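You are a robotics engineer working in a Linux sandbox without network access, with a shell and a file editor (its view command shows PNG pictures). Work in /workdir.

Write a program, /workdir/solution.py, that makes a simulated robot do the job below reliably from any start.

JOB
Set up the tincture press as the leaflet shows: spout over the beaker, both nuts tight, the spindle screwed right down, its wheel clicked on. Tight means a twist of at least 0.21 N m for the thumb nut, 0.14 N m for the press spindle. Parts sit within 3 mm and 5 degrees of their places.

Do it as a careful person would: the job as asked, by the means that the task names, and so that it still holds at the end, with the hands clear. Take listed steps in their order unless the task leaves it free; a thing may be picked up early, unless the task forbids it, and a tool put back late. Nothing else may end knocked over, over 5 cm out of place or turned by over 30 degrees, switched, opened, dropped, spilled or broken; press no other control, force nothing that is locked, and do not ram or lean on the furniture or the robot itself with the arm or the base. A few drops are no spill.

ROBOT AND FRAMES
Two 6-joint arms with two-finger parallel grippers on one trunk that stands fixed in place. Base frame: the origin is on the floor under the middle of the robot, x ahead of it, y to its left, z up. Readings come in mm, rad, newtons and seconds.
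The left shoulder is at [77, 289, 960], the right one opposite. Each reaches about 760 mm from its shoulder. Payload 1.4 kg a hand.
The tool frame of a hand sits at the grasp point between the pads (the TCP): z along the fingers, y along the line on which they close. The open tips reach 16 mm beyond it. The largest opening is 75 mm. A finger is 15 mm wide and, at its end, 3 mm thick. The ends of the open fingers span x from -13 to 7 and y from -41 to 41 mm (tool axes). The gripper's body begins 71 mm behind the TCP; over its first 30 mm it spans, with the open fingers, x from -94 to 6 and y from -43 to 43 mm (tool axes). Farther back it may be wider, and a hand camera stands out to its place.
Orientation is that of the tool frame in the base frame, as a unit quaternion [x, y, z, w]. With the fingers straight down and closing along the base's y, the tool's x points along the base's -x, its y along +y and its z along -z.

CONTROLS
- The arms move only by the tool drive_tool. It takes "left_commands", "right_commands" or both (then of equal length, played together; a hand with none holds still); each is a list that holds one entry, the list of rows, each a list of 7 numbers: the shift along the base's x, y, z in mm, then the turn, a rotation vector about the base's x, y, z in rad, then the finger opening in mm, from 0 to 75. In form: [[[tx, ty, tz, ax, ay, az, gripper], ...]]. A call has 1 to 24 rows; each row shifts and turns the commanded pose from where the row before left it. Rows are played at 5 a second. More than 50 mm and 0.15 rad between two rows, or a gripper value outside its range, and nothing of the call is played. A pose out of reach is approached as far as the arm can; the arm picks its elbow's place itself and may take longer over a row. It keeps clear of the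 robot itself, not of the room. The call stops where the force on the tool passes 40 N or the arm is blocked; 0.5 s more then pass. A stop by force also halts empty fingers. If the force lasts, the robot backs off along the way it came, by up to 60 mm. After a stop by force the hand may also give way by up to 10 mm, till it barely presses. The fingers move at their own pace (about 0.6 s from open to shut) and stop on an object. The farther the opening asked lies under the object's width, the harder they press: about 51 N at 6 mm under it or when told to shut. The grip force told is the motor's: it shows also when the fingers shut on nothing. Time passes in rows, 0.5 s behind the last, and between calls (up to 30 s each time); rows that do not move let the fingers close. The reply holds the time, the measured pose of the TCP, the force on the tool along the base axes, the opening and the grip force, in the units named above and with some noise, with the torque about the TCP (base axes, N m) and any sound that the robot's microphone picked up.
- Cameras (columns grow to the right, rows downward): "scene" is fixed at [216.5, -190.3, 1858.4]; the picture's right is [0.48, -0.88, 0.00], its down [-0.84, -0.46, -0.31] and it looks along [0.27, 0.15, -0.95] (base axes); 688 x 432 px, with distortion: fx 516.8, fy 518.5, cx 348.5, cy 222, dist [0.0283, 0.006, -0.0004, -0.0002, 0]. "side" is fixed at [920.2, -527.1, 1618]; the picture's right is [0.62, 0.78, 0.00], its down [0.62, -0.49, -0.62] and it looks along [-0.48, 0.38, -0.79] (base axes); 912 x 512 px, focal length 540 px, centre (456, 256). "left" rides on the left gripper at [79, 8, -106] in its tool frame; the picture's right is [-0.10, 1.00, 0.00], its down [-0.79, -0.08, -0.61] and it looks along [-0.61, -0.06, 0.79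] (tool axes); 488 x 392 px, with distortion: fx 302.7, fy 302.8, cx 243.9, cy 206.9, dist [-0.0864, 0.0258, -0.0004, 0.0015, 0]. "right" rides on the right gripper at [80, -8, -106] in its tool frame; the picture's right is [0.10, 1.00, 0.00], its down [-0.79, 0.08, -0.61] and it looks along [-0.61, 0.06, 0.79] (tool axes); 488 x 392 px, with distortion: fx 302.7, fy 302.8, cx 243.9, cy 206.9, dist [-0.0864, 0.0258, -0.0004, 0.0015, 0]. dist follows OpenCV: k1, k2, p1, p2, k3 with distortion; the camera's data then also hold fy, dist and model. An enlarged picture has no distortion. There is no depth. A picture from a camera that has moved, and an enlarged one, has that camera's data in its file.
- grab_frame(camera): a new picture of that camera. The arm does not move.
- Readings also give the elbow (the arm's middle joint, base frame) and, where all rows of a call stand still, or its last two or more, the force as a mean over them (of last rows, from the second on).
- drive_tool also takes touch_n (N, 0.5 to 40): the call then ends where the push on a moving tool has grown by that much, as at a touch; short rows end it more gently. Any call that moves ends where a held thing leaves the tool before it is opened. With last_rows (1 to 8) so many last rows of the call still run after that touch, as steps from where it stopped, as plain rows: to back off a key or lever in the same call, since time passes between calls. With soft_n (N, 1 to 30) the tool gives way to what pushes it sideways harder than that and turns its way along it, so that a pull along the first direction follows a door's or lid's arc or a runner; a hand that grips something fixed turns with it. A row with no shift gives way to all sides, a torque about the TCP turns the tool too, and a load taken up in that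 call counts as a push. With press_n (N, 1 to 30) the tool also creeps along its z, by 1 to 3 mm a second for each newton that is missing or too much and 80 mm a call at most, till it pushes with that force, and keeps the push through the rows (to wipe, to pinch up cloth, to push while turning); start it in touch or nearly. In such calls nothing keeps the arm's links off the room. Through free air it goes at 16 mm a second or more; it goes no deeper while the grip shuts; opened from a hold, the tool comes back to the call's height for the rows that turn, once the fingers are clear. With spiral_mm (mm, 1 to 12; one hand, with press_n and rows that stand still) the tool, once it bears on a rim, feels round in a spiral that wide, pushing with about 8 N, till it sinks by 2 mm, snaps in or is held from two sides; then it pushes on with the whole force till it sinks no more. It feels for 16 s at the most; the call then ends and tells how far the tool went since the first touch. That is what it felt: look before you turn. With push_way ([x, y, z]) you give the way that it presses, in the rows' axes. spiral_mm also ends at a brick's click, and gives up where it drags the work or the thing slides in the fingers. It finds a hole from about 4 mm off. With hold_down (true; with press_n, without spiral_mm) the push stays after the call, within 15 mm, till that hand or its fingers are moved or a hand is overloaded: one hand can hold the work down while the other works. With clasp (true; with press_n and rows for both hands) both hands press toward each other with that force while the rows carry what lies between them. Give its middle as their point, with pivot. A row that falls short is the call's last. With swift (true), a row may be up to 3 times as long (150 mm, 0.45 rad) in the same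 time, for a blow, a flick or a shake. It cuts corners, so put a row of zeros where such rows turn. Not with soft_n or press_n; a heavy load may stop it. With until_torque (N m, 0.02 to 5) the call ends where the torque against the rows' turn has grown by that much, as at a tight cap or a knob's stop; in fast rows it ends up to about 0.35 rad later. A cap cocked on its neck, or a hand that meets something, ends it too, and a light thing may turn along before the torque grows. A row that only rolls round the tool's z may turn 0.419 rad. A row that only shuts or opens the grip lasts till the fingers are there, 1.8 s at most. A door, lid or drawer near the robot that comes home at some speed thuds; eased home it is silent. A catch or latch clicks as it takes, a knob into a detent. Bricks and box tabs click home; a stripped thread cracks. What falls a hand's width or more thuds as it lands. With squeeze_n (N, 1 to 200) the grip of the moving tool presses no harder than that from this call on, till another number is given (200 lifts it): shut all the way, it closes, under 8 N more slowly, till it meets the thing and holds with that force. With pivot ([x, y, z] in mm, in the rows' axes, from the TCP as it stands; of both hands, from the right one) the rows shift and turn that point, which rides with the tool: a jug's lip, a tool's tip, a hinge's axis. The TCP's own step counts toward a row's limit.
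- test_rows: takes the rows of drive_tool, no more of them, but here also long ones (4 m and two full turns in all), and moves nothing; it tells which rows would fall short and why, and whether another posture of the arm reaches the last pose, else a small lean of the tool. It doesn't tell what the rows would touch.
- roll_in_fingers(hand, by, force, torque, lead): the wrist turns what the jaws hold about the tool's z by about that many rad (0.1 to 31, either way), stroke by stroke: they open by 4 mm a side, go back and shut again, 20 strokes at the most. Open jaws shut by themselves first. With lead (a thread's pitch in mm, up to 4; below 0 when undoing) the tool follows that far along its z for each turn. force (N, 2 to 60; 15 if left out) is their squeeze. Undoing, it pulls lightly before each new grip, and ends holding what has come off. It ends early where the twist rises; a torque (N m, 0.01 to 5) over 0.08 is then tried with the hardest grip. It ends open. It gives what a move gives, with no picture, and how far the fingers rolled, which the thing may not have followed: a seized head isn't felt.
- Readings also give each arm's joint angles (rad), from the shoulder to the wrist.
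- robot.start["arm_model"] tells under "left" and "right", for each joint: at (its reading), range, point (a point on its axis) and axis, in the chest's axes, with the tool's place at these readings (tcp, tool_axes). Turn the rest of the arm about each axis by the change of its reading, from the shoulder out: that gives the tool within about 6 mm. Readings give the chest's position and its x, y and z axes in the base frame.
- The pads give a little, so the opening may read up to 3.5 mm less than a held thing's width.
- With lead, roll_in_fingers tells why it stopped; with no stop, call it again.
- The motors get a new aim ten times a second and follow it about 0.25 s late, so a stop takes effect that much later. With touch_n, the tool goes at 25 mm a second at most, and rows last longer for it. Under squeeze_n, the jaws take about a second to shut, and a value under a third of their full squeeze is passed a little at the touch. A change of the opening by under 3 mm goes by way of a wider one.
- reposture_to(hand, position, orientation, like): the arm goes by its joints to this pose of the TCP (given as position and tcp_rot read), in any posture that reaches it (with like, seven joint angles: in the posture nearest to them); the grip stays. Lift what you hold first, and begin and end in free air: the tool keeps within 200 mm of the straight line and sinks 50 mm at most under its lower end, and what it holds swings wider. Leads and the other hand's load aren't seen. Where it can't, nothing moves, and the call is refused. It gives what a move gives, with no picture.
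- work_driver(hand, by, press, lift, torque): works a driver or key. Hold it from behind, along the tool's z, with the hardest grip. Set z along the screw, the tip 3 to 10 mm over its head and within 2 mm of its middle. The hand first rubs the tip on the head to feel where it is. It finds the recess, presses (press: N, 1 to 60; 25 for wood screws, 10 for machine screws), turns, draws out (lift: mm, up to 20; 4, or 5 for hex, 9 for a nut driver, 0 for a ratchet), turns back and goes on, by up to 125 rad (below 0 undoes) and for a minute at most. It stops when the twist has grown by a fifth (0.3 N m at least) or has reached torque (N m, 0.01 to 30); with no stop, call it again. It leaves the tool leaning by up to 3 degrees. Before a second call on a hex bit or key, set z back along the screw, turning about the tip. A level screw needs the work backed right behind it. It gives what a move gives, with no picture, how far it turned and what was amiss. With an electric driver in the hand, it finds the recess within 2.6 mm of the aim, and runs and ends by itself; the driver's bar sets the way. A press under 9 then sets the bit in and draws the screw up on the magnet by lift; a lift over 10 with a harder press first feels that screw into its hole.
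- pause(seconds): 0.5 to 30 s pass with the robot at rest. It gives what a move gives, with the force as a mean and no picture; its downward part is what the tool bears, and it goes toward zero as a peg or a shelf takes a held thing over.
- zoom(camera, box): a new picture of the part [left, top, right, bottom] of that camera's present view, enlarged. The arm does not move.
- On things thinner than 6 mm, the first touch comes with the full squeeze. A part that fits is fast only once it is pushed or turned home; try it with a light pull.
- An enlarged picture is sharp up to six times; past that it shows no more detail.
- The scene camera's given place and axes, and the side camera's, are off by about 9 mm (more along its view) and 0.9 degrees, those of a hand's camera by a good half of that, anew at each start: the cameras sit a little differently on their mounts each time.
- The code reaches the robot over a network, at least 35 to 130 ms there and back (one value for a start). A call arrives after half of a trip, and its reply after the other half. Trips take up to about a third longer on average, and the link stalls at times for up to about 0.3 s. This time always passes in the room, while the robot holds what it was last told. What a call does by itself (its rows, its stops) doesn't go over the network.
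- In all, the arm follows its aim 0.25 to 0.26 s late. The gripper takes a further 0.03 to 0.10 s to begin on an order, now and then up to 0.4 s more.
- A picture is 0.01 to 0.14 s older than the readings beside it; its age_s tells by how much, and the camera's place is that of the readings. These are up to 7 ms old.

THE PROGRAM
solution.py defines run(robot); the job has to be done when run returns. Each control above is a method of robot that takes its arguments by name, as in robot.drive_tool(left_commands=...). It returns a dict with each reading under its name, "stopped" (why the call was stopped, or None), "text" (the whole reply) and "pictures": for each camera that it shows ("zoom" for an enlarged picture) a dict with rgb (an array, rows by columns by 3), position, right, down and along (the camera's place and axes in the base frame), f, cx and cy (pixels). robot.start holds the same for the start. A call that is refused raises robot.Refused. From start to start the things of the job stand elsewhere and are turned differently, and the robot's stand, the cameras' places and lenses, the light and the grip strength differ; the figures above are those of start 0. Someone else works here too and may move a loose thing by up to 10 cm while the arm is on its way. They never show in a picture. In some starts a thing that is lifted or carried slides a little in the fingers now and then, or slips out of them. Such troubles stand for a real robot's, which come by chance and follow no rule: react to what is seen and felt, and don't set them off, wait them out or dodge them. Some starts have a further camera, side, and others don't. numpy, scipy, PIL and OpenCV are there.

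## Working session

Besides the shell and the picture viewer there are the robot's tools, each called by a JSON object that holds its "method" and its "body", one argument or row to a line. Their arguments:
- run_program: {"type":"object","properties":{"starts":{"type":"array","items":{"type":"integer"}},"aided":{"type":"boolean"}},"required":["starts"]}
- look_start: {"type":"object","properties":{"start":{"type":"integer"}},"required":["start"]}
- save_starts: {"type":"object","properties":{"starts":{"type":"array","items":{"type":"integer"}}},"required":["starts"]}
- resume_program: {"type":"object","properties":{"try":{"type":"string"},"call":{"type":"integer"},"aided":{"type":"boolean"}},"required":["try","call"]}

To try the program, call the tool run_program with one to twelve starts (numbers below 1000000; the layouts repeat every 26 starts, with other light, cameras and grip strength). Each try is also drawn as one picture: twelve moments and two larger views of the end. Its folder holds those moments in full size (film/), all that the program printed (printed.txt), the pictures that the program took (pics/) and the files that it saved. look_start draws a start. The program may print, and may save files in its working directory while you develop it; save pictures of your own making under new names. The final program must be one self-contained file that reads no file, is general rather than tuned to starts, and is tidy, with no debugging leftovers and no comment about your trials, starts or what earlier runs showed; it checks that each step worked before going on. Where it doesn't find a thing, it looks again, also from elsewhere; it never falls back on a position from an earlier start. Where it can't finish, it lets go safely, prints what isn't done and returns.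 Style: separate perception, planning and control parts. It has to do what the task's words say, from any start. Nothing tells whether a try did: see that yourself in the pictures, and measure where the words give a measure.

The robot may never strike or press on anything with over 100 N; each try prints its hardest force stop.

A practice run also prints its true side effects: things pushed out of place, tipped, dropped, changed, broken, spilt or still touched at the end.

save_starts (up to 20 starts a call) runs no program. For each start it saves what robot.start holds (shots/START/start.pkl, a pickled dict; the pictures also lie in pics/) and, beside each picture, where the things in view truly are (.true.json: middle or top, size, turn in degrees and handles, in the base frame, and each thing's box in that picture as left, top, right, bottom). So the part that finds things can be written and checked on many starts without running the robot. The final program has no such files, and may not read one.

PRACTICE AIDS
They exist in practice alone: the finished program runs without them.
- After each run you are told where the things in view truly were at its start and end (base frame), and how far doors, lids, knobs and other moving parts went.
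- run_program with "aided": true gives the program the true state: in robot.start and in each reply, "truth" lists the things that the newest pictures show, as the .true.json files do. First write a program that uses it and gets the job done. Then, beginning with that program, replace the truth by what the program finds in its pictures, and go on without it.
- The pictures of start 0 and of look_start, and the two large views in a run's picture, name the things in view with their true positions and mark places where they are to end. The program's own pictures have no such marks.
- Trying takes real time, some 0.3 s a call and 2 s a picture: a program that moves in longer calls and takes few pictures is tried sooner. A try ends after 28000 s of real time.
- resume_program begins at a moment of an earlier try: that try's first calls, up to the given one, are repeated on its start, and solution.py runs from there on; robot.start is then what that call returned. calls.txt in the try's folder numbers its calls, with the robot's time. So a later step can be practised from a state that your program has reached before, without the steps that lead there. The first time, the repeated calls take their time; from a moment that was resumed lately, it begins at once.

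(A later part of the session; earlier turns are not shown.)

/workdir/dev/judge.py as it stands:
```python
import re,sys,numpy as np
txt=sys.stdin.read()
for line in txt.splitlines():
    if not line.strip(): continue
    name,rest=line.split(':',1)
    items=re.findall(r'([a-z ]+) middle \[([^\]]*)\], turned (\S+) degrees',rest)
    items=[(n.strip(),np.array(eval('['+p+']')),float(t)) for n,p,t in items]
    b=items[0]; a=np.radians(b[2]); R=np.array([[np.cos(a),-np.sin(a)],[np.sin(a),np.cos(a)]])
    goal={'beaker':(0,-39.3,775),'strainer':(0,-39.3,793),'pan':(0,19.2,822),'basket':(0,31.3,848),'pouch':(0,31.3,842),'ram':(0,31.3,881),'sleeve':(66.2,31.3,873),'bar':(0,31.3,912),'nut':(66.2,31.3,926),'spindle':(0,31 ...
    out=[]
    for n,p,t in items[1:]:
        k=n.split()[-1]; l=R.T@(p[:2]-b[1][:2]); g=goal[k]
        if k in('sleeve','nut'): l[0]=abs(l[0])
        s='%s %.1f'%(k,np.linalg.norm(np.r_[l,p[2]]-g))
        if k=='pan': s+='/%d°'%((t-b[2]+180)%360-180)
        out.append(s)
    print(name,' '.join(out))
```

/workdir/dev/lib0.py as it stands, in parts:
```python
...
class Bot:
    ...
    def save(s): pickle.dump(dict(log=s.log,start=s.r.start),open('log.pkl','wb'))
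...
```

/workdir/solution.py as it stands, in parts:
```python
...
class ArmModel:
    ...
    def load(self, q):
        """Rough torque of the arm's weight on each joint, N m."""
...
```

{"method": "run_program", "body": {
  "starts": [156,157,159,160,166,169]
}}

```text
start 156: the program ran to its end; ended at 1575 s after 909 calls; force stops 0; side effects: none; picture: runs/045_start156/film.png
truly, at the start (base frame, mm): press base middle [539.0, -7.0, 834.0], turned -81.0 degrees; porcelain beaker middle [294.0, 305.0, 769.0], turned 46.0 degrees; little strainer middle [571.0, 294.0, 759.0], turned -75.0 degrees; drip pan middle [574.0, 420.0, 759.0], turned 69.0 degrees; punched basket middle [393.0, 8.0, 768.0], turned -167.0 degrees; herb pouch middle [307.0, 40.0, 762.0], turned -19.0 degrees; wooden ram middle [460.0, 194.0, 765.0], turned 66.0 degrees; spacer sleeve middle [559.0, -183.0, 769.0], turned -33.0 degrees; spacer sleeve middle [318.0, -116.0, 769.0], turned 149.0 degrees; cross bar middle [517.0, -486.0, 750.0], turned 1.0 degrees; thumb nut middle [437.0, -190.0, 748.0], turned -14.0 degrees; thumb nut middle [275.0, -275.0, 748.0], turned 96.0 degrees; press spindle middle [513.0, -366.0, 781.0], turned 101.0 degrees; hand wheel middle [344.0, -336.0, 760.0], turned -17.0 degrees; basket parts board middle [444.0, 309.0, 752.0], turned -90.0 degrees; screw parts board middle [465.0, -345.0, 756.0], turned -90.0 degrees
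truly, at the end (base frame, mm): press base middle [364.0, 64.0, 834.0], turned -42.0 degrees; porcelain beaker middle [338.0, 35.0, 775.0], turned -71.0 degrees; little strainer middle [339.0, 35.0, 793.0], turned -117.0 degrees; drip pan middle [378.0, 78.0, 822.0], turned -41.0 degrees; punched basket middle [385.0, 87.0, 848.0], turned -165.0 degrees; herb pouch middle [384.0, 87.0, 842.0], turned -32.0 degrees; wooden ram middle [385.0, 86.0, 881.0], turned 54.0 degrees; spacer sleeve middle [336.0, 131.0, 873.0], turned 15.0 degrees; spacer sleeve middle [434.0, 43.0, 873.0], turned 176.0 degrees; cross bar middle [386.0, 86.0, 912.0], turned 138.0 degrees; thumb nut middle [434.0, 43.0, 926.0], turned 30.0 degrees; thumb nut middle [336.0, 131.0, 926.0], turned 127.0 degrees; press spindle middle [386.0, 86.0, 932.0], turned -147.0 degrees; hand wheel middle [386.0, 86.0, 967.0], turned 34.0 degrees
The press is set up.

start 157: the program ran to its end; ended at 1828 s after 1191 calls; force stops 0; side effects: none; picture: runs/045_start157/film.png
truly, at the start (base frame, mm): press base middle [314.0, 43.0, 834.0], turned -83.0 degrees; porcelain beaker middle [360.0, 198.0, 769.0], turned -25.0 degrees; little strainer middle [293.0, -99.0, 751.0], turned -165.0 degrees; drip pan middle [497.0, 83.0, 751.0], turned -68.0 degrees; punched basket middle [300.0, 411.0, 776.0], turned -38.0 degrees; herb pouch middle [661.0, 271.0, 762.0], turned 147.0 degrees; wooden ram middle [440.0, 228.0, 765.0], turned -147.0 degrees; spacer sleeve middle [525.0, -300.0, 777.0], turned 72.0 degrees; spacer sleeve middle [454.0, -437.0, 769.0], turned 147.0 degrees; cross bar middle [468.0, -112.0, 750.0], turned -2.0 degrees; thumb nut middle [266.0,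 -217.0, 756.0], turned -41.0 degrees; thumb nut middle [368.0, -283.0, 756.0], turned 99.0 degrees; press spindle middle [547.0, -416.0, 781.0], turned 165.0 degrees; hand wheel middle [257.0, -351.0, 760.0], turned -80.0 degrees; basket parts board middle [421.0, 321.0, 752.0], turned -90.0 degrees; screw parts board middle [411.0, -290.0, 756.0], turned -91.0 degrees
truly, at the end (base frame, mm): press base middle [314.0, 43.0, 834.0], turned -83.0 degrees; porcelain beaker middle [276.0, 38.0, 775.0], turned -105.0 degrees; little strainer middle [276.0, 39.0, 793.0], turned -22.0 degrees; drip pan middle [333.0, 45.0, 822.0], turned -83.0 degrees; punched basket middle [344.0, 46.0, 848.0], turned -153.0 degrees; herb pouch middle [344.0, 47.0, 842.0], turned 112.0 degrees; wooden ram middle [344.0, 46.0, 881.0], turned -155.0 degrees; spacer sleeve middle [352.0, -19.0, 873.0], turned 167.0 degrees; spacer sleeve middle [337.0, 112.0, 873.0], turned -152.0 degrees; cross bar middle [345.0, 47.0, 912.0], turned 96.0 degrees; thumb nut middle [352.0, -19.0, 926.0], turned 15.0 degrees; thumb nut middle [337.0, 112.0, 926.0], turned -167.0 degrees; press spindle middle [345.0, 47.0, 932.0], turned -39.0 degrees; hand wheel middle [345.0, 47.0, 967.0], turned -111.0 degrees
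Trying again: the strainer does not sit right.
Trying again: the strainer does not sit right.
Trying again: the pan does not go in.
Trying again: the pan has slipped out of the fingers.
Trying again: the pan does not go in.
Trying again: the spindle does not go in.
The press is set up.

start 159: the program ran to its end; ended at 1425 s after 907 calls; force stops 0; side effects: none; picture: runs/045_start159/film.png
truly, at the start (base frame, mm): press base middle [451.0, 4.0, 834.0], turned 86.0 degrees; porcelain beaker middle [315.0, 31.0, 761.0], turned 47.0 degrees; little strainer middle [254.0, 430.0, 755.0], turned 92.0 degrees; drip pan middle [532.0, 532.0, 758.0], turned -89.0 degrees; punched basket middle [496.0, 304.0, 776.0], turned 39.0 degrees; herb pouch middle [382.0, 505.0, 770.0], turned -178.0 degrees; wooden ram middle [604.0, 369.0, 762.0], turned -157.0 degrees; spacer sleeve middle [425.0, 186.0, 769.0], turned 28.0 degrees; spacer sleeve middle [729.0, -265.0, 769.0], turned 72.0 degrees; cross bar middle [396.0, -287.0, 758.0], turned -93.0 degrees; thumb nut middle [347.0, -126.0, 756.0], turned -75.0 degrees; thumb nut middle [243.0, -217.0, 756.0], turned 135.0 degrees; press spindle middle [526.0, -365.0, 781.0], turned 29.0 degrees; hand wheel middle [307.0, -351.0, 760.0], turned 86.0 degrees; screw parts board middle [396.0, -250.0, 756.0], turned -92.0 degrees; basket parts board middle [426.0, 400.0, 752.0], turned -90.0 degrees
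truly, at the end (base frame, mm): press base middle [424.0, 41.0, 834.0], turned 96.0 degrees; porcelain beaker middle [463.0, 45.0, 775.0], turned 9.0 degrees; little strainer middle [463.0, 45.0, 793.0], turned -167.0 degrees; drip pan middle [406.0, 38.0, 822.0], turned 96.0 degrees; punched basket middle [395.0, 36.0, 848.0], turned -65.0 degrees; herb pouch middle [396.0, 36.0, 842.0], turned -144.0 degrees; wooden ram middle [394.0, 37.0, 881.0], turned 162.0 degrees; spacer sleeve middle [387.0, 104.0, 873.0], turned 33.0 degrees; spacer sleeve middle [400.0, -28.0, 873.0], turned 101.0 degrees; cross bar middle [393.0, 38.0, 912.0], turned -84.0 degrees; thumb nut middle [387.0, 103.0, 926.0], turned 159.0 degrees; thumb nut middle [400.0, -28.0, 926.0], turned 156.0 degrees; press spindle middle [393.0, 38.0, 932.0], turned 166.0 degrees; hand wheel middle [393.0, 38.0, 967.0], turned 172.0 degrees
The press is set up.

start 160: the program ran to its end; ended at 1837 s after 1210 calls; force stops 2, the hardest at 40 N; side effects: none; picture: runs/045_start160/film.png
truly, at the start (base frame, mm): press base middle [434.0, -84.0, 834.0], turned -62.0 degrees; porcelain beaker middle [541.0, 75.0, 761.0], turned 49.0 degrees; little strainer middle [416.0, 130.0, 751.0], turned -124.0 degrees; drip pan middle [632.0, 379.0, 759.0], turned -173.0 degrees; punched basket middle [484.0, 242.0, 776.0], turned 11.0 degrees; herb pouch middle [667.0, 264.0, 766.0], turned -71.0 degrees; wooden ram middle [390.0, 263.0, 765.0], turned 175.0 degrees; spacer sleeve middle [608.0, -31.0, 769.0], turned -121.0 degrees; spacer sleeve middle [660.0, -22.0, 769.0], turned -138.0 degrees; cross bar middle [637.0, -194.0, 756.0], turned 122.0 degrees; thumb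 nut middle [357.0, -259.0, 756.0], turned 3.0 degrees; thumb nut middle [470.0, -325.0, 756.0], turned -115.0 degrees; press spindle middle [525.0, -344.0, 781.0], turned 142.0 degrees; hand wheel middle [450.0, -493.0, 756.0], turned -152.0 degrees; screw parts board middle [520.0, -352.0, 756.0], turned -87.0 degrees; basket parts board middle [489.0, 281.0, 752.0], turned -90.0 degrees
truly, at the end (base frame, mm): press base middle [423.0, -104.0, 834.0], turned -76.0 degrees; porcelain beaker middle [386.0, -114.0, 775.0], turned 63.0 degrees; little strainer middle [386.0, -113.0, 793.0], turned 148.0 degrees; drip pan middle [441.0, -100.0, 822.0], turned -77.0 degrees; punched basket middle [453.0, -96.0, 848.0], turned 52.0 degrees; herb pouch middle [454.0, -97.0, 842.0], turned -85.0 degrees; wooden ram middle [453.0, -96.0, 881.0], turned -173.0 degrees; spacer sleeve middle [437.0, -32.0, 873.0], turned -54.0 degrees; spacer sleeve middle [470.0, -160.0, 873.0], turned -155.0 degrees; cross bar middle [453.0, -95.0, 912.0], turned -76.0 degrees; thumb nut middle [470.0, -160.0, 926.0], turned 97.0 degrees; thumb nut middle [437.0, -32.0, 926.0], turned -30.0 degrees; press spindle middle [453.0, -95.0, 932.0], turned -116.0 degrees; hand wheel middle [453.0, -95.0, 967.0], turned -51.0 degrees
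Trying again: the basket does not go in.
Trying again: the fingers missed the sleeve.
Trying again: the sleeve is not between the fingers.
Trying again: the sleeve is not between the fingers.
Trying again: the sleeve is not where it was.
Trying again: the sleeve is out of reach.
The press is set up.

start 166: the program ran to its end; ended at 1191 s after 757 calls; force stops 0; side effects: none; picture: runs/045_start166/film.png
truly, at the start (base frame, mm): press base middle [370.0, 406.0, 834.0], turned -146.0 degrees; porcelain beaker middle [220.0, 484.0, 769.0], turned 16.0 degrees; little strainer middle [294.0, 545.0, 755.0], turned 53.0 degrees; drip pan middle [152.0, 732.0, 759.0], turned 131.0 degrees; punched basket middle [2.0, 496.0, 774.0], turned -63.0 degrees; herb pouch middle [228.0, 626.0, 770.0], turned 15.0 degrees; wooden ram middle [34.0, 600.0, 765.0], turned 145.0 degrees; spacer sleeve middle [672.0, 259.0, 777.0], turned 39.0 degrees; spacer sleeve middle [718.0, 241.0, 777.0], turned -85.0 degrees; cross bar middle [574.0, 145.0, 758.0], turned -83.0 degrees; thumb nut middle [418.0, 126.0, 756.0], turned -100.0 degrees; thumb nut middle [438.0, 53.0, 754.0], turned -55.0 degrees; press spindle middle [746.0, 161.0, 773.0], turned -155.0 degrees; hand wheel middle [529.0, 7.0, 760.0], turned -113.0 degrees; basket parts board middle [153.0, 593.0, 752.0], turned -42.0 degrees; tincture press leaflet middle [573.0, 582.0, 873.0], turned -46.0 degrees
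truly, at the end (base frame, mm): press base middle [370.0, 406.0, 834.0], turned -146.0 degrees; porcelain beaker middle [348.0, 438.0, 775.0], turned 80.0 degrees; little strainer middle [348.0, 438.0, 793.0], turned -47.0 degrees; drip pan middle [380.0, 389.0, 822.0], turned -146.0 degrees; punched basket middle [386.0, 380.0, 848.0], turned 148.0 degrees; herb pouch middle [388.0, 380.0, 842.0], turned -26.0 degrees; wooden ram middle [386.0, 381.0, 881.0], turned 76.0 degrees; spacer sleeve middle [333.0, 343.0, 873.0], turned 72.0 degrees; spacer sleeve middle [442.0, 417.0, 873.0], turned -50.0 degrees; cross bar middle [388.0, 380.0, 912.0], turned 34.0 degrees; thumb nut middle [333.0, 343.0, 926.0], turned 14.0 degrees; thumb nut middle [442.0, 417.0, 926.0], turned -103.0 degrees; press spindle middle [388.0, 380.0, 932.0], turned -39.0 degrees; hand wheel middle [388.0, 380.0, 967.0], turned -69.0 degrees; basket parts board middle [153.0, 593.0, 752.0], turned -42.0 degrees
Trying again: the left arm was stopped: out of reach.
The press is set up.

start 169: the program ran to its end; ended at 1419 s after 920 calls; force stops 0; side effects: none; picture: runs/045_start169/film.png
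truly, at the start (base frame, mm): press base middle [479.0, 35.0, 834.0], turned 176.0 degrees; porcelain beaker middle [530.0, 347.0, 769.0], turned 1.0 degrees; little strainer middle [301.0, 237.0, 755.0], turned -180.0 degrees; drip pan middle [629.0, 412.0, 752.0], turned -124.0 degrees; punched basket middle [427.0, 187.0, 768.0], turned 60.0 degrees; herb pouch middle [462.0, 492.0, 770.0], turned -179.0 degrees; wooden ram middle [322.0, 109.0, 757.0], turned 2.0 degrees; spacer sleeve middle [291.0, -249.0, 777.0], turned 131.0 degrees; spacer sleeve middle [569.0, -116.0, 749.0], turned -4.0 degrees; cross bar middle [428.0, -85.0, 750.0], turned -7.0 degrees; thumb nut middle [245.0, -49.0, 748.0], turned 142.0 degrees; thumb nut middle [335.0, -192.0, 756.0], turned 81.0 degrees; press spindle middle [515.0, -301.0, 781.0], turned 77.0 degrees; hand wheel middle [259.0, -353.0, 760.0], turned -30.0 degrees; basket parts board middle [422.0, 375.0, 752.0], turned -90.0 degrees; screw parts board middle [414.0, -265.0, 756.0], turned -94.0 degrees
truly, at the end (base frame, mm): press base middle [393.0, -30.0, 834.0], turned -168.0 degrees; porcelain beaker middle [385.0, 8.0, 775.0], turned -49.0 degrees; little strainer middle [385.0, 8.0, 793.0], turned 176.0 degrees; drip pan middle [397.0, -49.0, 822.0], turned -169.0 degrees; punched basket middle [399.0, -60.0, 848.0], turned 68.0 degrees; wooden ram middle [400.0, -60.0, 881.0], turned 13.0 degrees; spacer sleeve middle [334.0, -74.0, 873.0], turned 50.0 degrees; spacer sleeve middle [464.0, -47.0, 873.0], turned -176.0 degrees; cross bar middle [399.0, -60.0, 912.0], turned 11.0 degrees; thumb nut middle [334.0, -73.0, 926.0], turned 159.0 degrees; thumb nut middle [463.0, -47.0, 926.0], turned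 117.0 degrees; press spindle middle [399.0, -60.0, 932.0], turned -176.0 degrees; hand wheel middle [399.0, -60.0, 967.0], turned 89.0 degrees
Trying again: the pouch has slipped out of the fingers.
Trying again: the nut has slipped out of the fingers.
The press is set up.
```

```bash
cd /workdir && python3 dev/judge.py <<'E'
156: press base middle [364.0, 64.0, 834.0], turned -42.0 degrees; porcelain beaker middle [338.0, 35.0, 775.0], turned -71.0 degrees; little strainer middle [339.0, 35.0, 793.0], turned -117.0 degrees; drip pan middle [378.0, 78.0, 822.0], turned -41.0 degrees; punched basket middle [385.0, 87.0, 848.0], turned -165.0 degrees; herb pouch middle [384.0, 87.0, 842.0], turned -32.0 degrees; wooden ram middle [385.0, 86.0, 881.0], turned 54.0 degrees; spacer sleeve middle [336.0, 131.0, 873.0], turned 15.0 degrees; spacer sleeve middle [434.0, 43.0, 873.0], turned 176.0 degrees; cross bar middle [386.0, 86.0, 912.0], turned 138.0 degrees; thumb nut middle [434.0, 43.0, 926.0], turned 30.0 degrees; thumb nut middle [336.0, 131.0, 926.0], turned 127.0 degrees; press spindle middle [386.0, 86.0, 932.0], turned -147.0 degrees; hand wheel middle [386.0, 86.0, 967.0], turned 34.0 degrees
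157: press base middle [314.0, 43.0, 834.0], turned -83.0 degrees; porcelain beaker middle [276.0, 38.0, 775.0], turned -105.0 degrees; little strainer middle [276.0, 39.0, 793.0], turned -22.0 degrees; drip pan middle [333.0, 45.0, 822.0], turned -83.0 degrees; punched basket middle [344.0, 46.0, 848.0], turned -153.0 degrees; herb pouch middle [344.0, 47.0, 842.0], turned 112.0 degrees; wooden ram middle [344.0, 46.0, 881.0], turned -155.0 degrees; spacer sleeve middle [352.0, -19.0, 873.0], turned 167.0 degrees; spacer sleeve middle [337.0, 112.0, 873.0], turned -152.0 degrees; cross bar middle [345.0, 47.0, 912.0], turned 96.0 degrees; thumb nut middle [352.0, -19.0, 926.0], turned 15.0 degrees; thumb nut middle [337.0, 112.0, 926.0], turned -167.0 degrees; press spindle middle [345.0, 47.0, 932.0], turned -39.0 degrees; hand wheel middle [345.0, 47.0, 967.0], turned -111.0 degrees
159: press base middle [424.0, 41.0, 834.0], turned 96.0 degrees; porcelain beaker middle [463.0, 45.0, 775.0], turned 9.0 degrees; little strainer middle [463.0, 45.0, 793.0], turned -167.0 degrees; drip pan middle [406.0, 38.0, 822.0], turned 96.0 degrees; punched basket middle [395.0, 36.0, 848.0], turned -65.0 degrees; herb pouch middle [396.0, 36.0, 842.0], turned -144.0 degrees; wooden ram middle [394.0, 37.0, 881.0], turned 162.0 degrees; spacer sleeve middle [387.0, 104.0, 873.0], turned 33.0 degrees; spacer sleeve middle [400.0, -28.0, 873.0], turned 101.0 degrees; cross bar middle [393.0, 38.0, 912.0], turned -84.0 degrees; thumb nut middle [387.0, 103.0, 926.0], turned 159.0 degrees; thumb nut middle [400.0, -28.0, 926.0], turned 156.0 degrees; press spindle middle [393.0, 38.0, 932.0], turned 166.0 degrees; hand wheel middle [393.0, 38.0, 967.0], turned 172.0 degrees
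160: press base middle [423.0, -104.0, 834.0], turned -76.0 degrees; porcelain beaker middle [386.0, -114.0, 775.0], turned 63.0 degrees; little strainer middle [386.0, -113.0, 793.0], turned 148.0 degrees; drip pan middle [441.0, -100.0, 822.0], turned -77.0 degrees; punched basket middle [453.0, -96.0, 848.0], turned 52.0 degrees; herb pouch middle [454.0, -97.0, 842.0], turned -85.0 degrees; wooden ram middle [453.0, -96.0, 881.0], turned -173.0 degrees; spacer sleeve middle [437.0, -32.0, 873.0], turned -54.0 degrees; spacer sleeve middle [470.0, -160.0, 873.0], turned -155.0 degrees; cross bar middle [453.0, -95.0, 912.0], turned -76.0 degrees; thumb nut middle [470.0, -160.0, 926.0], turned 97.0 degrees; thumb nut middle [437.0, -32.0, 926.0], turned -30.0 degrees; press spindle middle [453.0, -95.0, 932.0], turned -116.0 degrees; hand wheel middle [453.0, -95.0, 967.0], turned -51.0 degrees
166: press base middle [370.0, 406.0, 834.0], turned -146.0 degrees; porcelain beaker middle [348.0, 438.0, 775.0], turned 80.0 degrees; little strainer middle [348.0, 438.0, 793.0], turned -47.0 degrees; drip pan middle [380.0, 389.0, 822.0], turned -146.0 degrees; punched basket middle [386.0, 380.0, 848.0], turned 148.0 degrees; herb pouch middle [388.0, 380.0, 842.0], turned -26.0 degrees; wooden ram middle [386.0, 381.0, 881.0], turned 76.0 degrees; spacer sleeve middle [333.0, 343.0, 873.0], turned 72.0 degrees; spacer sleeve middle [442.0, 417.0, 873.0], turned -50.0 degrees; cross bar middle [388.0, 380.0, 912.0], turned 34.0 degrees; thumb nut middle [333.0, 343.0, 926.0], turned 14.0 degrees; thumb nut middle [442.0, 417.0, 926.0], turned -103.0 degrees; press spindle middle [388.0, 380.0, 932.0], turned -39.0 degrees; hand wheel middle [388.0, 380.0, 967.0], turned -69.0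 degrees
169: press base middle [393.0, -30.0, 834.0], turned -168.0 degrees; porcelain beaker middle [385.0, 8.0, 775.0], turned -49.0 degrees; little strainer middle [385.0, 8.0, 793.0], turned 176.0 degrees; drip pan middle [397.0, -49.0, 822.0], turned -169.0 degrees; punched basket middle [399.0, -60.0, 848.0], turned 68.0 degrees; wooden ram middle [400.0, -60.0, 881.0], turned 13.0 degrees; spacer sleeve middle [334.0, -74.0, 873.0], turned 50.0 degrees; spacer sleeve middle [464.0, -47.0, 873.0], turned -176.0 degrees; cross bar middle [399.0, -60.0, 912.0], turned 11.0 degrees; thumb nut middle [334.0, -73.0, 926.0], turned 159.0 degrees; thumb nut middle [463.0, -47.0, 926.0], turned 117.0 degrees; press spindle middle [399.0, -60.0, 932.0], turned -176.0 degrees; hand wheel middle [399.0, -60.0, 967.0], turned 89.0 degrees
E
grep -n -i "force\|stop" runs/045_start160/calls.txt | head; ls runs/045_start169/pics/*.png | sed 's/.*pics\///' | sort -n | sed -n 60,150p | tr '\n' ' '; ls runs/045_start169/film runs/045_start160/film
```

```text
156 beaker 0.4 strainer 1.3 pan 1.2/1° basket 0.3 pouch 1.0 ram 1.3 sleeve 0.6 sleeve 0.1 bar 1.6 nut 0.1 nut 0.6 spindle 1.6 wheel 1.6
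157 beaker 1.0 strainer 1.3 pan 0.3/0° basket 1.3 pouch 1.1 ram 1.3 sleeve 1.1 sleeve 0.5 bar 0.2 nut 1.1 nut 0.5 spindle 0.2 wheel 0.2
159 beaker 0.1 strainer 0.1 pan 1.5/0° basket 2.7 pouch 3.6 ram 1.3 sleeve 1.1 sleeve 0.2 bar 0.3 nut 1.2 nut 0.2 spindle 0.3 wheel 0.3
160 beaker 1.2 strainer 1.2 pan 0.9/-1° basket 0.6 pouch 0.9 ram 0.6 sleeve 0.4 sleeve 0.9 bar 1.5 nut 0.9 nut 0.4 spindle 1.5 wheel 1.5
166 beaker 0.6 strainer 0.6 pan 1.3/0° basket 1.5 pouch 0.5 ram 1.8 sleeve 0.4 sleeve 0.4 bar 0.5 nut 0.4 nut 0.4 spindle 0.5 wheel 0.5
169 beaker 0.5 strainer 0.5 pan 0.2/-1° basket 0.8 ram 0.8 sleeve 0.8 sleeve 0.3 bar 0.8 nut 1.6 nut 1.3 spindle 0.8 wheel 0.8
158_zoom.png 160_zoom.png 165_zoom.png 168_zoom.png 169_zoom.png 173_zoom.png 174_zoom.png 176_zoom.png 177_zoom.png 184_zoom.png 185_zoom.png 189_zoom.png 190_zoom.png 192_zoom.png 194_zoom.png 200_zoom.png 203_zoom.png 204_zoom.png 209_zoom.png 210_zoom.png 216_zoom.png 217_zoom.png 223_zoom.png 224_zoom.png 228_zoom.png 229_zoom.png 232_zoom.png 234_zoom.png 241_zoom.png 244_zoom.png 245_zoom.png 252_zoom.png 253_zoom.png 258_zoom.png 259_zoom.png 261_zoom.png 263_zoom.png 267_zoom.png 273_zoom.png 274_zoom.png 292_zoom.png 293_zoom.png 301_zoom.png 302_zoom.png 308_zoom.png 309_zoom.png 311_zoom.png 313_zoom.png 317_zoom.png 324_zoom.png 325_zoom.png 326_zoom.png 327_zoom.png 328_zoom.png 329_zoom.png 330_zoom.png 331_zoom.png 332_zoom.png 335_zoom.png 338_zoom.png 342_zoom.png 347_zoom.png 348_zoom.png 360_zoom.png 361_zoom.png 365_zoom.png 366_zoom.png 371_zoom.png 372_zoom.png 373_zoom.png 374_zoom.png 382_zoom.png 384_zoom.png 390_zoom.png 393_zoom.png 394_zoom.png 399_zoom.png 400_zoom.png 404_zoom.png 405_zoom.png 407_zoom.png 410_zoom.png 414_zoom.png 417_zoom.png 418_zoom.png 423_zoom.png 424_zoom.png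 428_zoom.png 429_zoom.png 433_zoom.png 435_zoom.png runs/045_start160/film:
00_0s.png
01_75s.png
02_116s.png
03_193s.png
04_304s.png
05_418s.png
06_645s.png
07_844s.png
08_1045s.png
09_1298s.png
10_1519s.png
11_1837s.png

runs/045_start169/film:
00_0s.png
01_64s.png
02_108s.png
03_172s.png
04_247s.png
05_343s.png
06_472s.png
07_653s.png
08_909s.png
09_1064s.png
10_1245s.png
11_1419s.png
```

View /workdir/runs/045_start169/film.png

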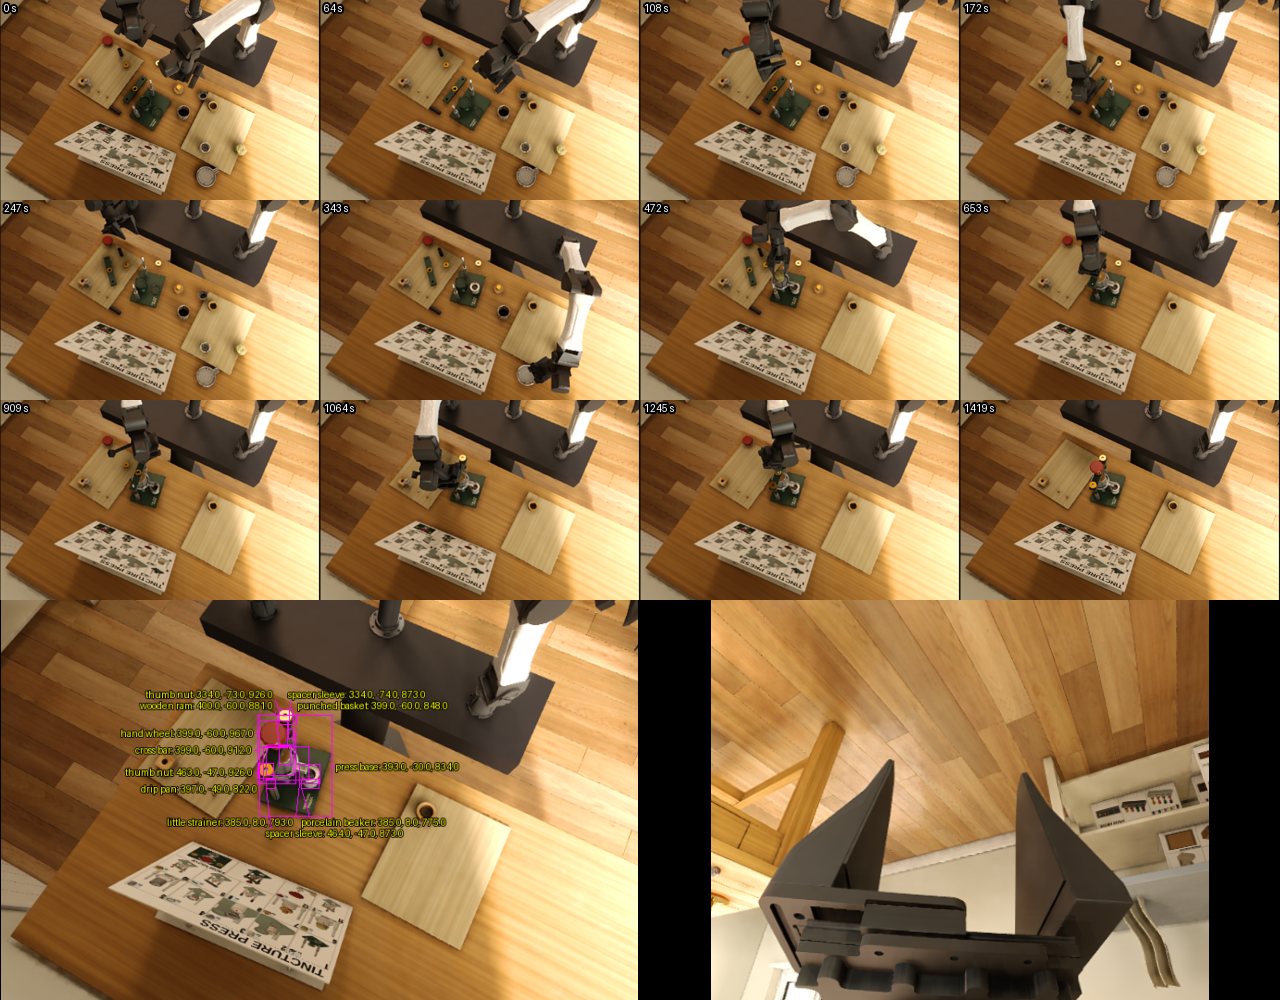

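View /workdir/runs/045_start160/film.png

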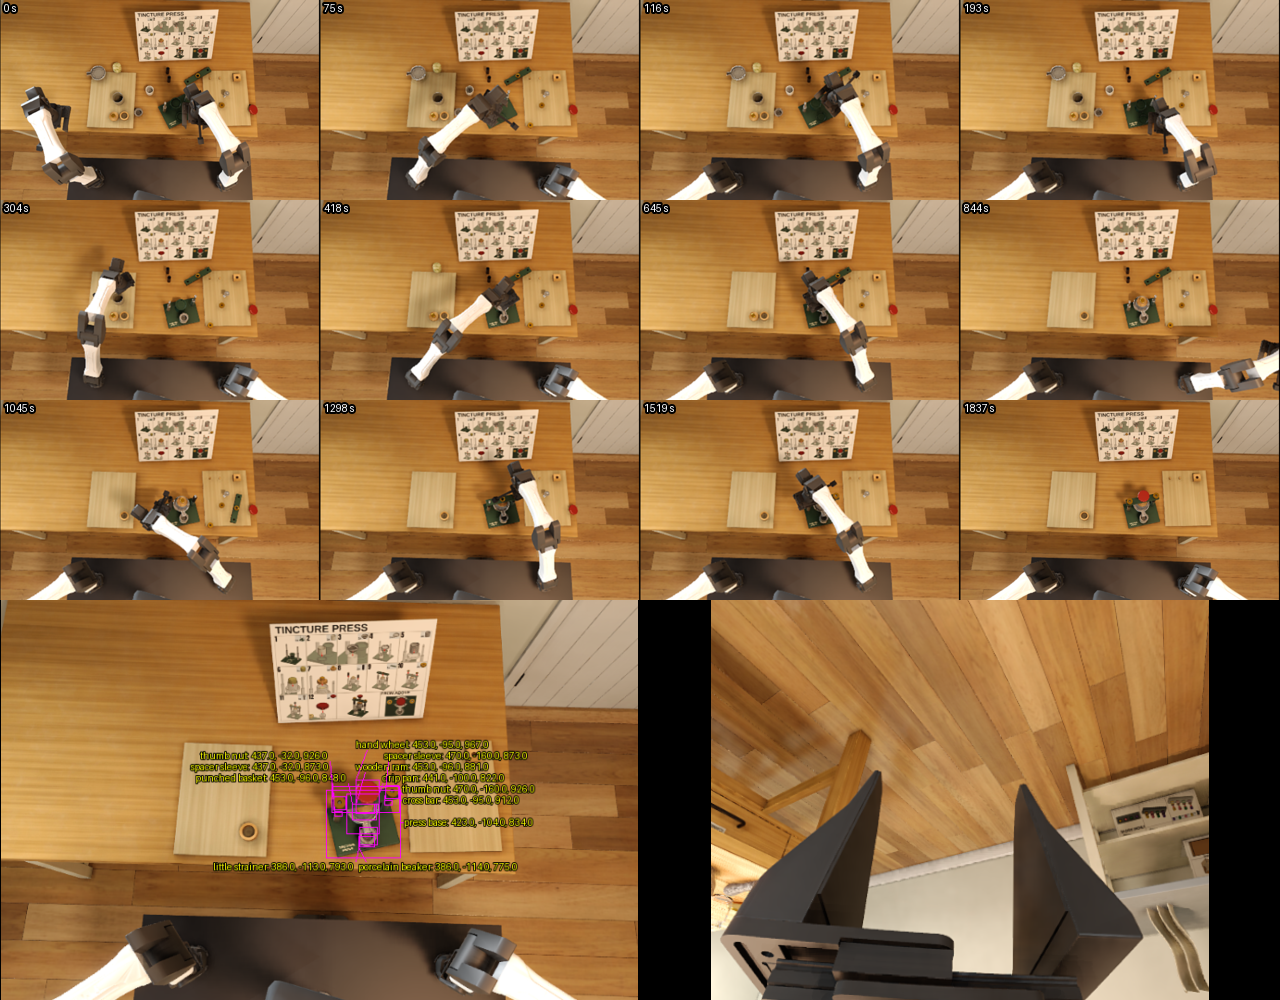

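```bash
cd /workdir && python3 - <<'E'
from PIL import Image, ImageDraw
ns=[360,365,371,373,374,393,399,404]
m=Image.new('RGB',(400*4,322*2))
for i,n in enumerate(ns):
    im=Image.open(f'runs/045_start169/pics/{n}_zoom.png').convert('RGB').resize((400,322))
    ImageDraw.Draw(im).text((5,5),str(n),fill='red')
    m.paste(im,(400*(i%4),322*(i//4)))
m.save('/tmp/m.png')
E
ls runs/045_start169/pics | grep "^373"; cat runs/045_start169/pics/373_zoom.json 2>/dev/null; awk '{print $4}' runs/045_start160/calls.txt | sort | uniq -c; cat runs/045_start160/printed.txt
```

```text
373_zoom.json
373_zoom.png
{"position": [424.3, -63.0, 1064.5], "right": [0.3181, -0.9472, -0.0405], "down": [-0.9185, -0.3184, 0.2345], "along": [-0.235, -0.0373, -0.9713], "f": 797.0, "cx": 227.8, "cy": 295.1, "age_s": 0.086}    684 drive_tool
    170 pause
     20 reposture_to
    336 zoom
Trying again: the basket does not go in.
Trying again: the fingers missed the sleeve.
Trying again: the sleeve is not between the fingers.
Trying again: the sleeve is not between the fingers.
Trying again: the sleeve is not where it was.
Trying again: the sleeve is out of reach.
The press is set up.
```

View /tmp/m.png

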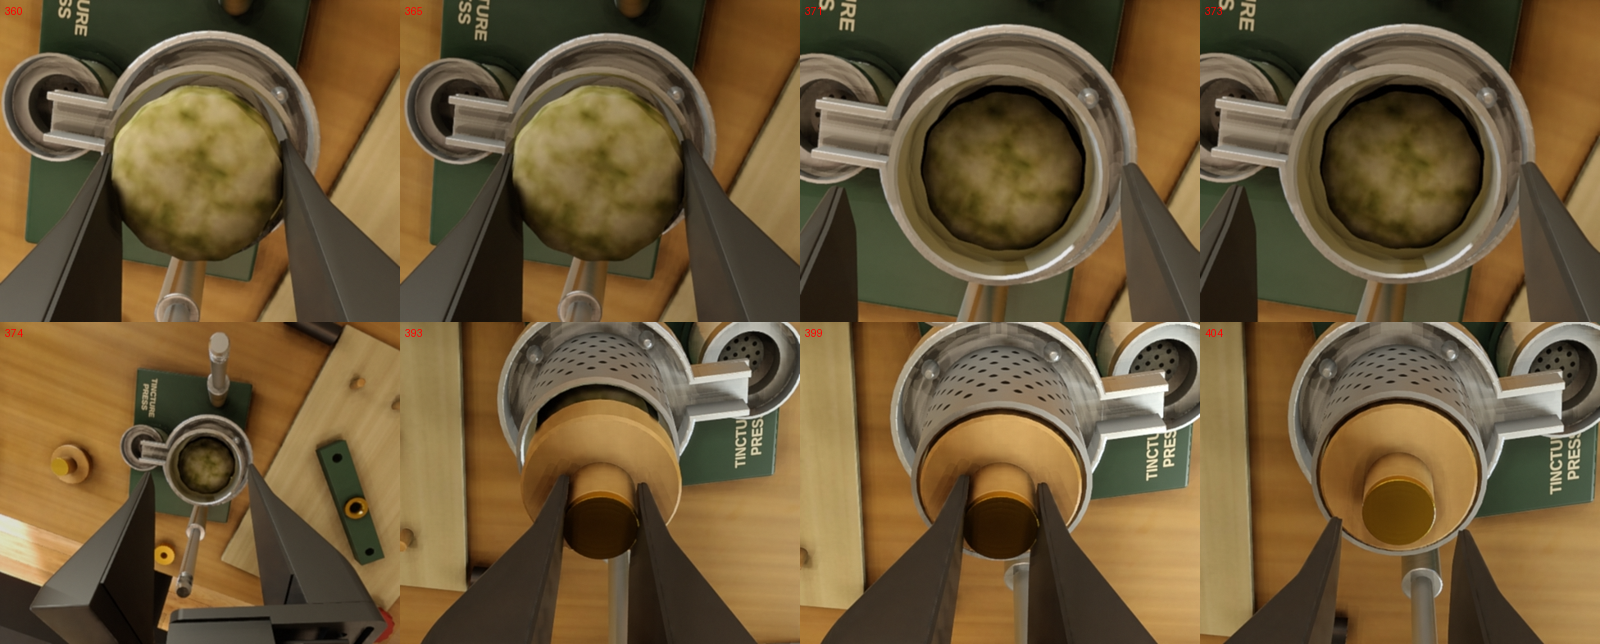

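```bash
cd /workdir && python3 - <<'E'
import glob,json,numpy as np
from PIL import Image, ImageDraw
fs=sorted(glob.glob('runs/045_start159/pics/*_zoom.png'), key=lambda f:int(f.split('/')[-1].split('_')[0]))
sel=[]
for f in fs:
    n=int(f.split('/')[-1].split('_')[0]); j=json.load(open(f[:-3]+'json'))
    d=np.array([394,37,860])-j['position']
    z=d@j['along']; u=j['f']*(d@j['right'])/z+j['cx']; v=j['f']*(d@j['down'])/z+j['cy']
    if 200<n<480 and j['f']>450 and 0<z<300 and abs(u-244)<130 and abs(v-196)<160: sel.append((n,f))
sel=sel[-18:]
m=Image.new('RGB',(266*6,214*3))
for i,(n,f) in enumerate(sel):
    im=Image.open(f).convert('RGB').resize((266,214)); ImageDraw.Draw(im).text((5,5),str(n),fill='red'); m.paste(im,(266*(i%6),214*(i//6)))
m.save('/tmp/m.png')
E
cmp solution.py /tmp/solution_043.py && cmp solution.py runs/045_start169/solution.py && echo same; grep -c "DBG\|pickle\|truth\|open(" solution.py; grep -n "print(" solution.py
```

```text
same
0
2806:                print(f'Trying again: {setback}.')
2998:        print('Not done: ' + ', '.join(undone) if undone else 'The press is set up.')
3006:        print(f'Giving up: {setback}.')
```

View /tmp/m.png

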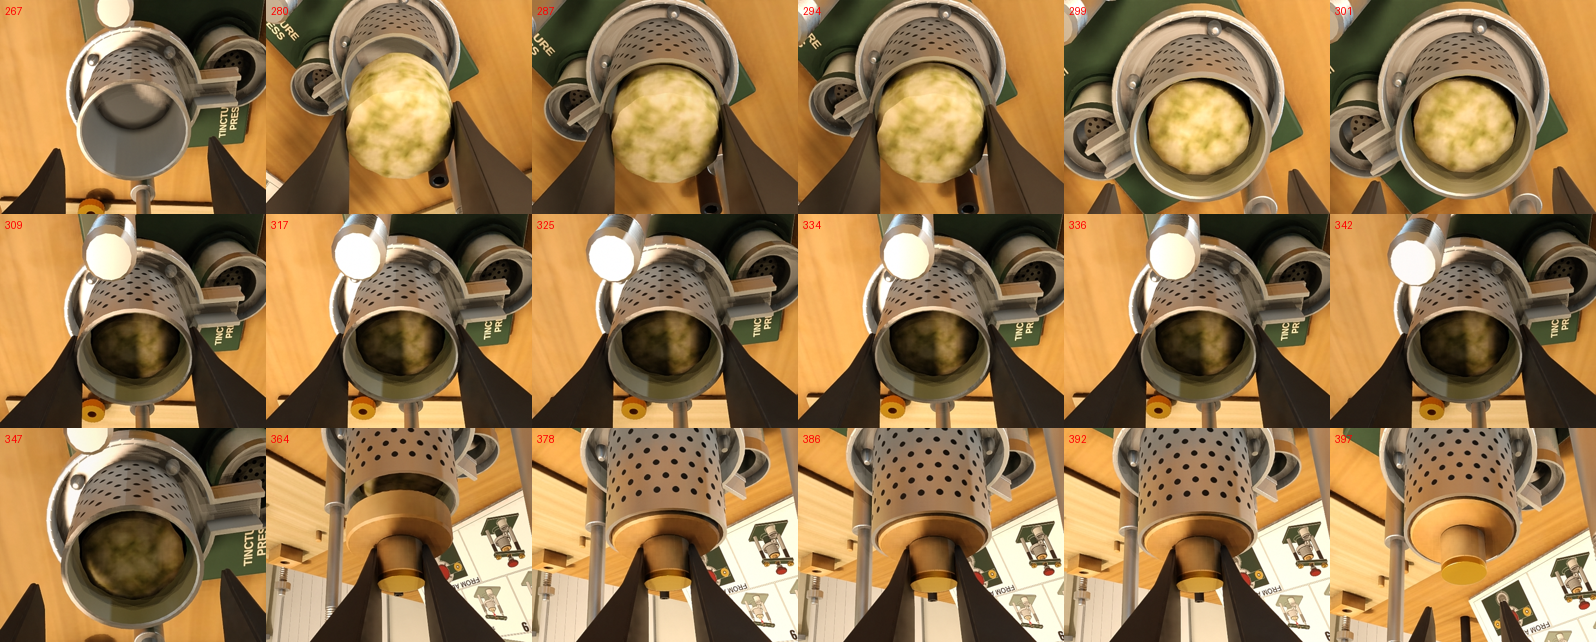

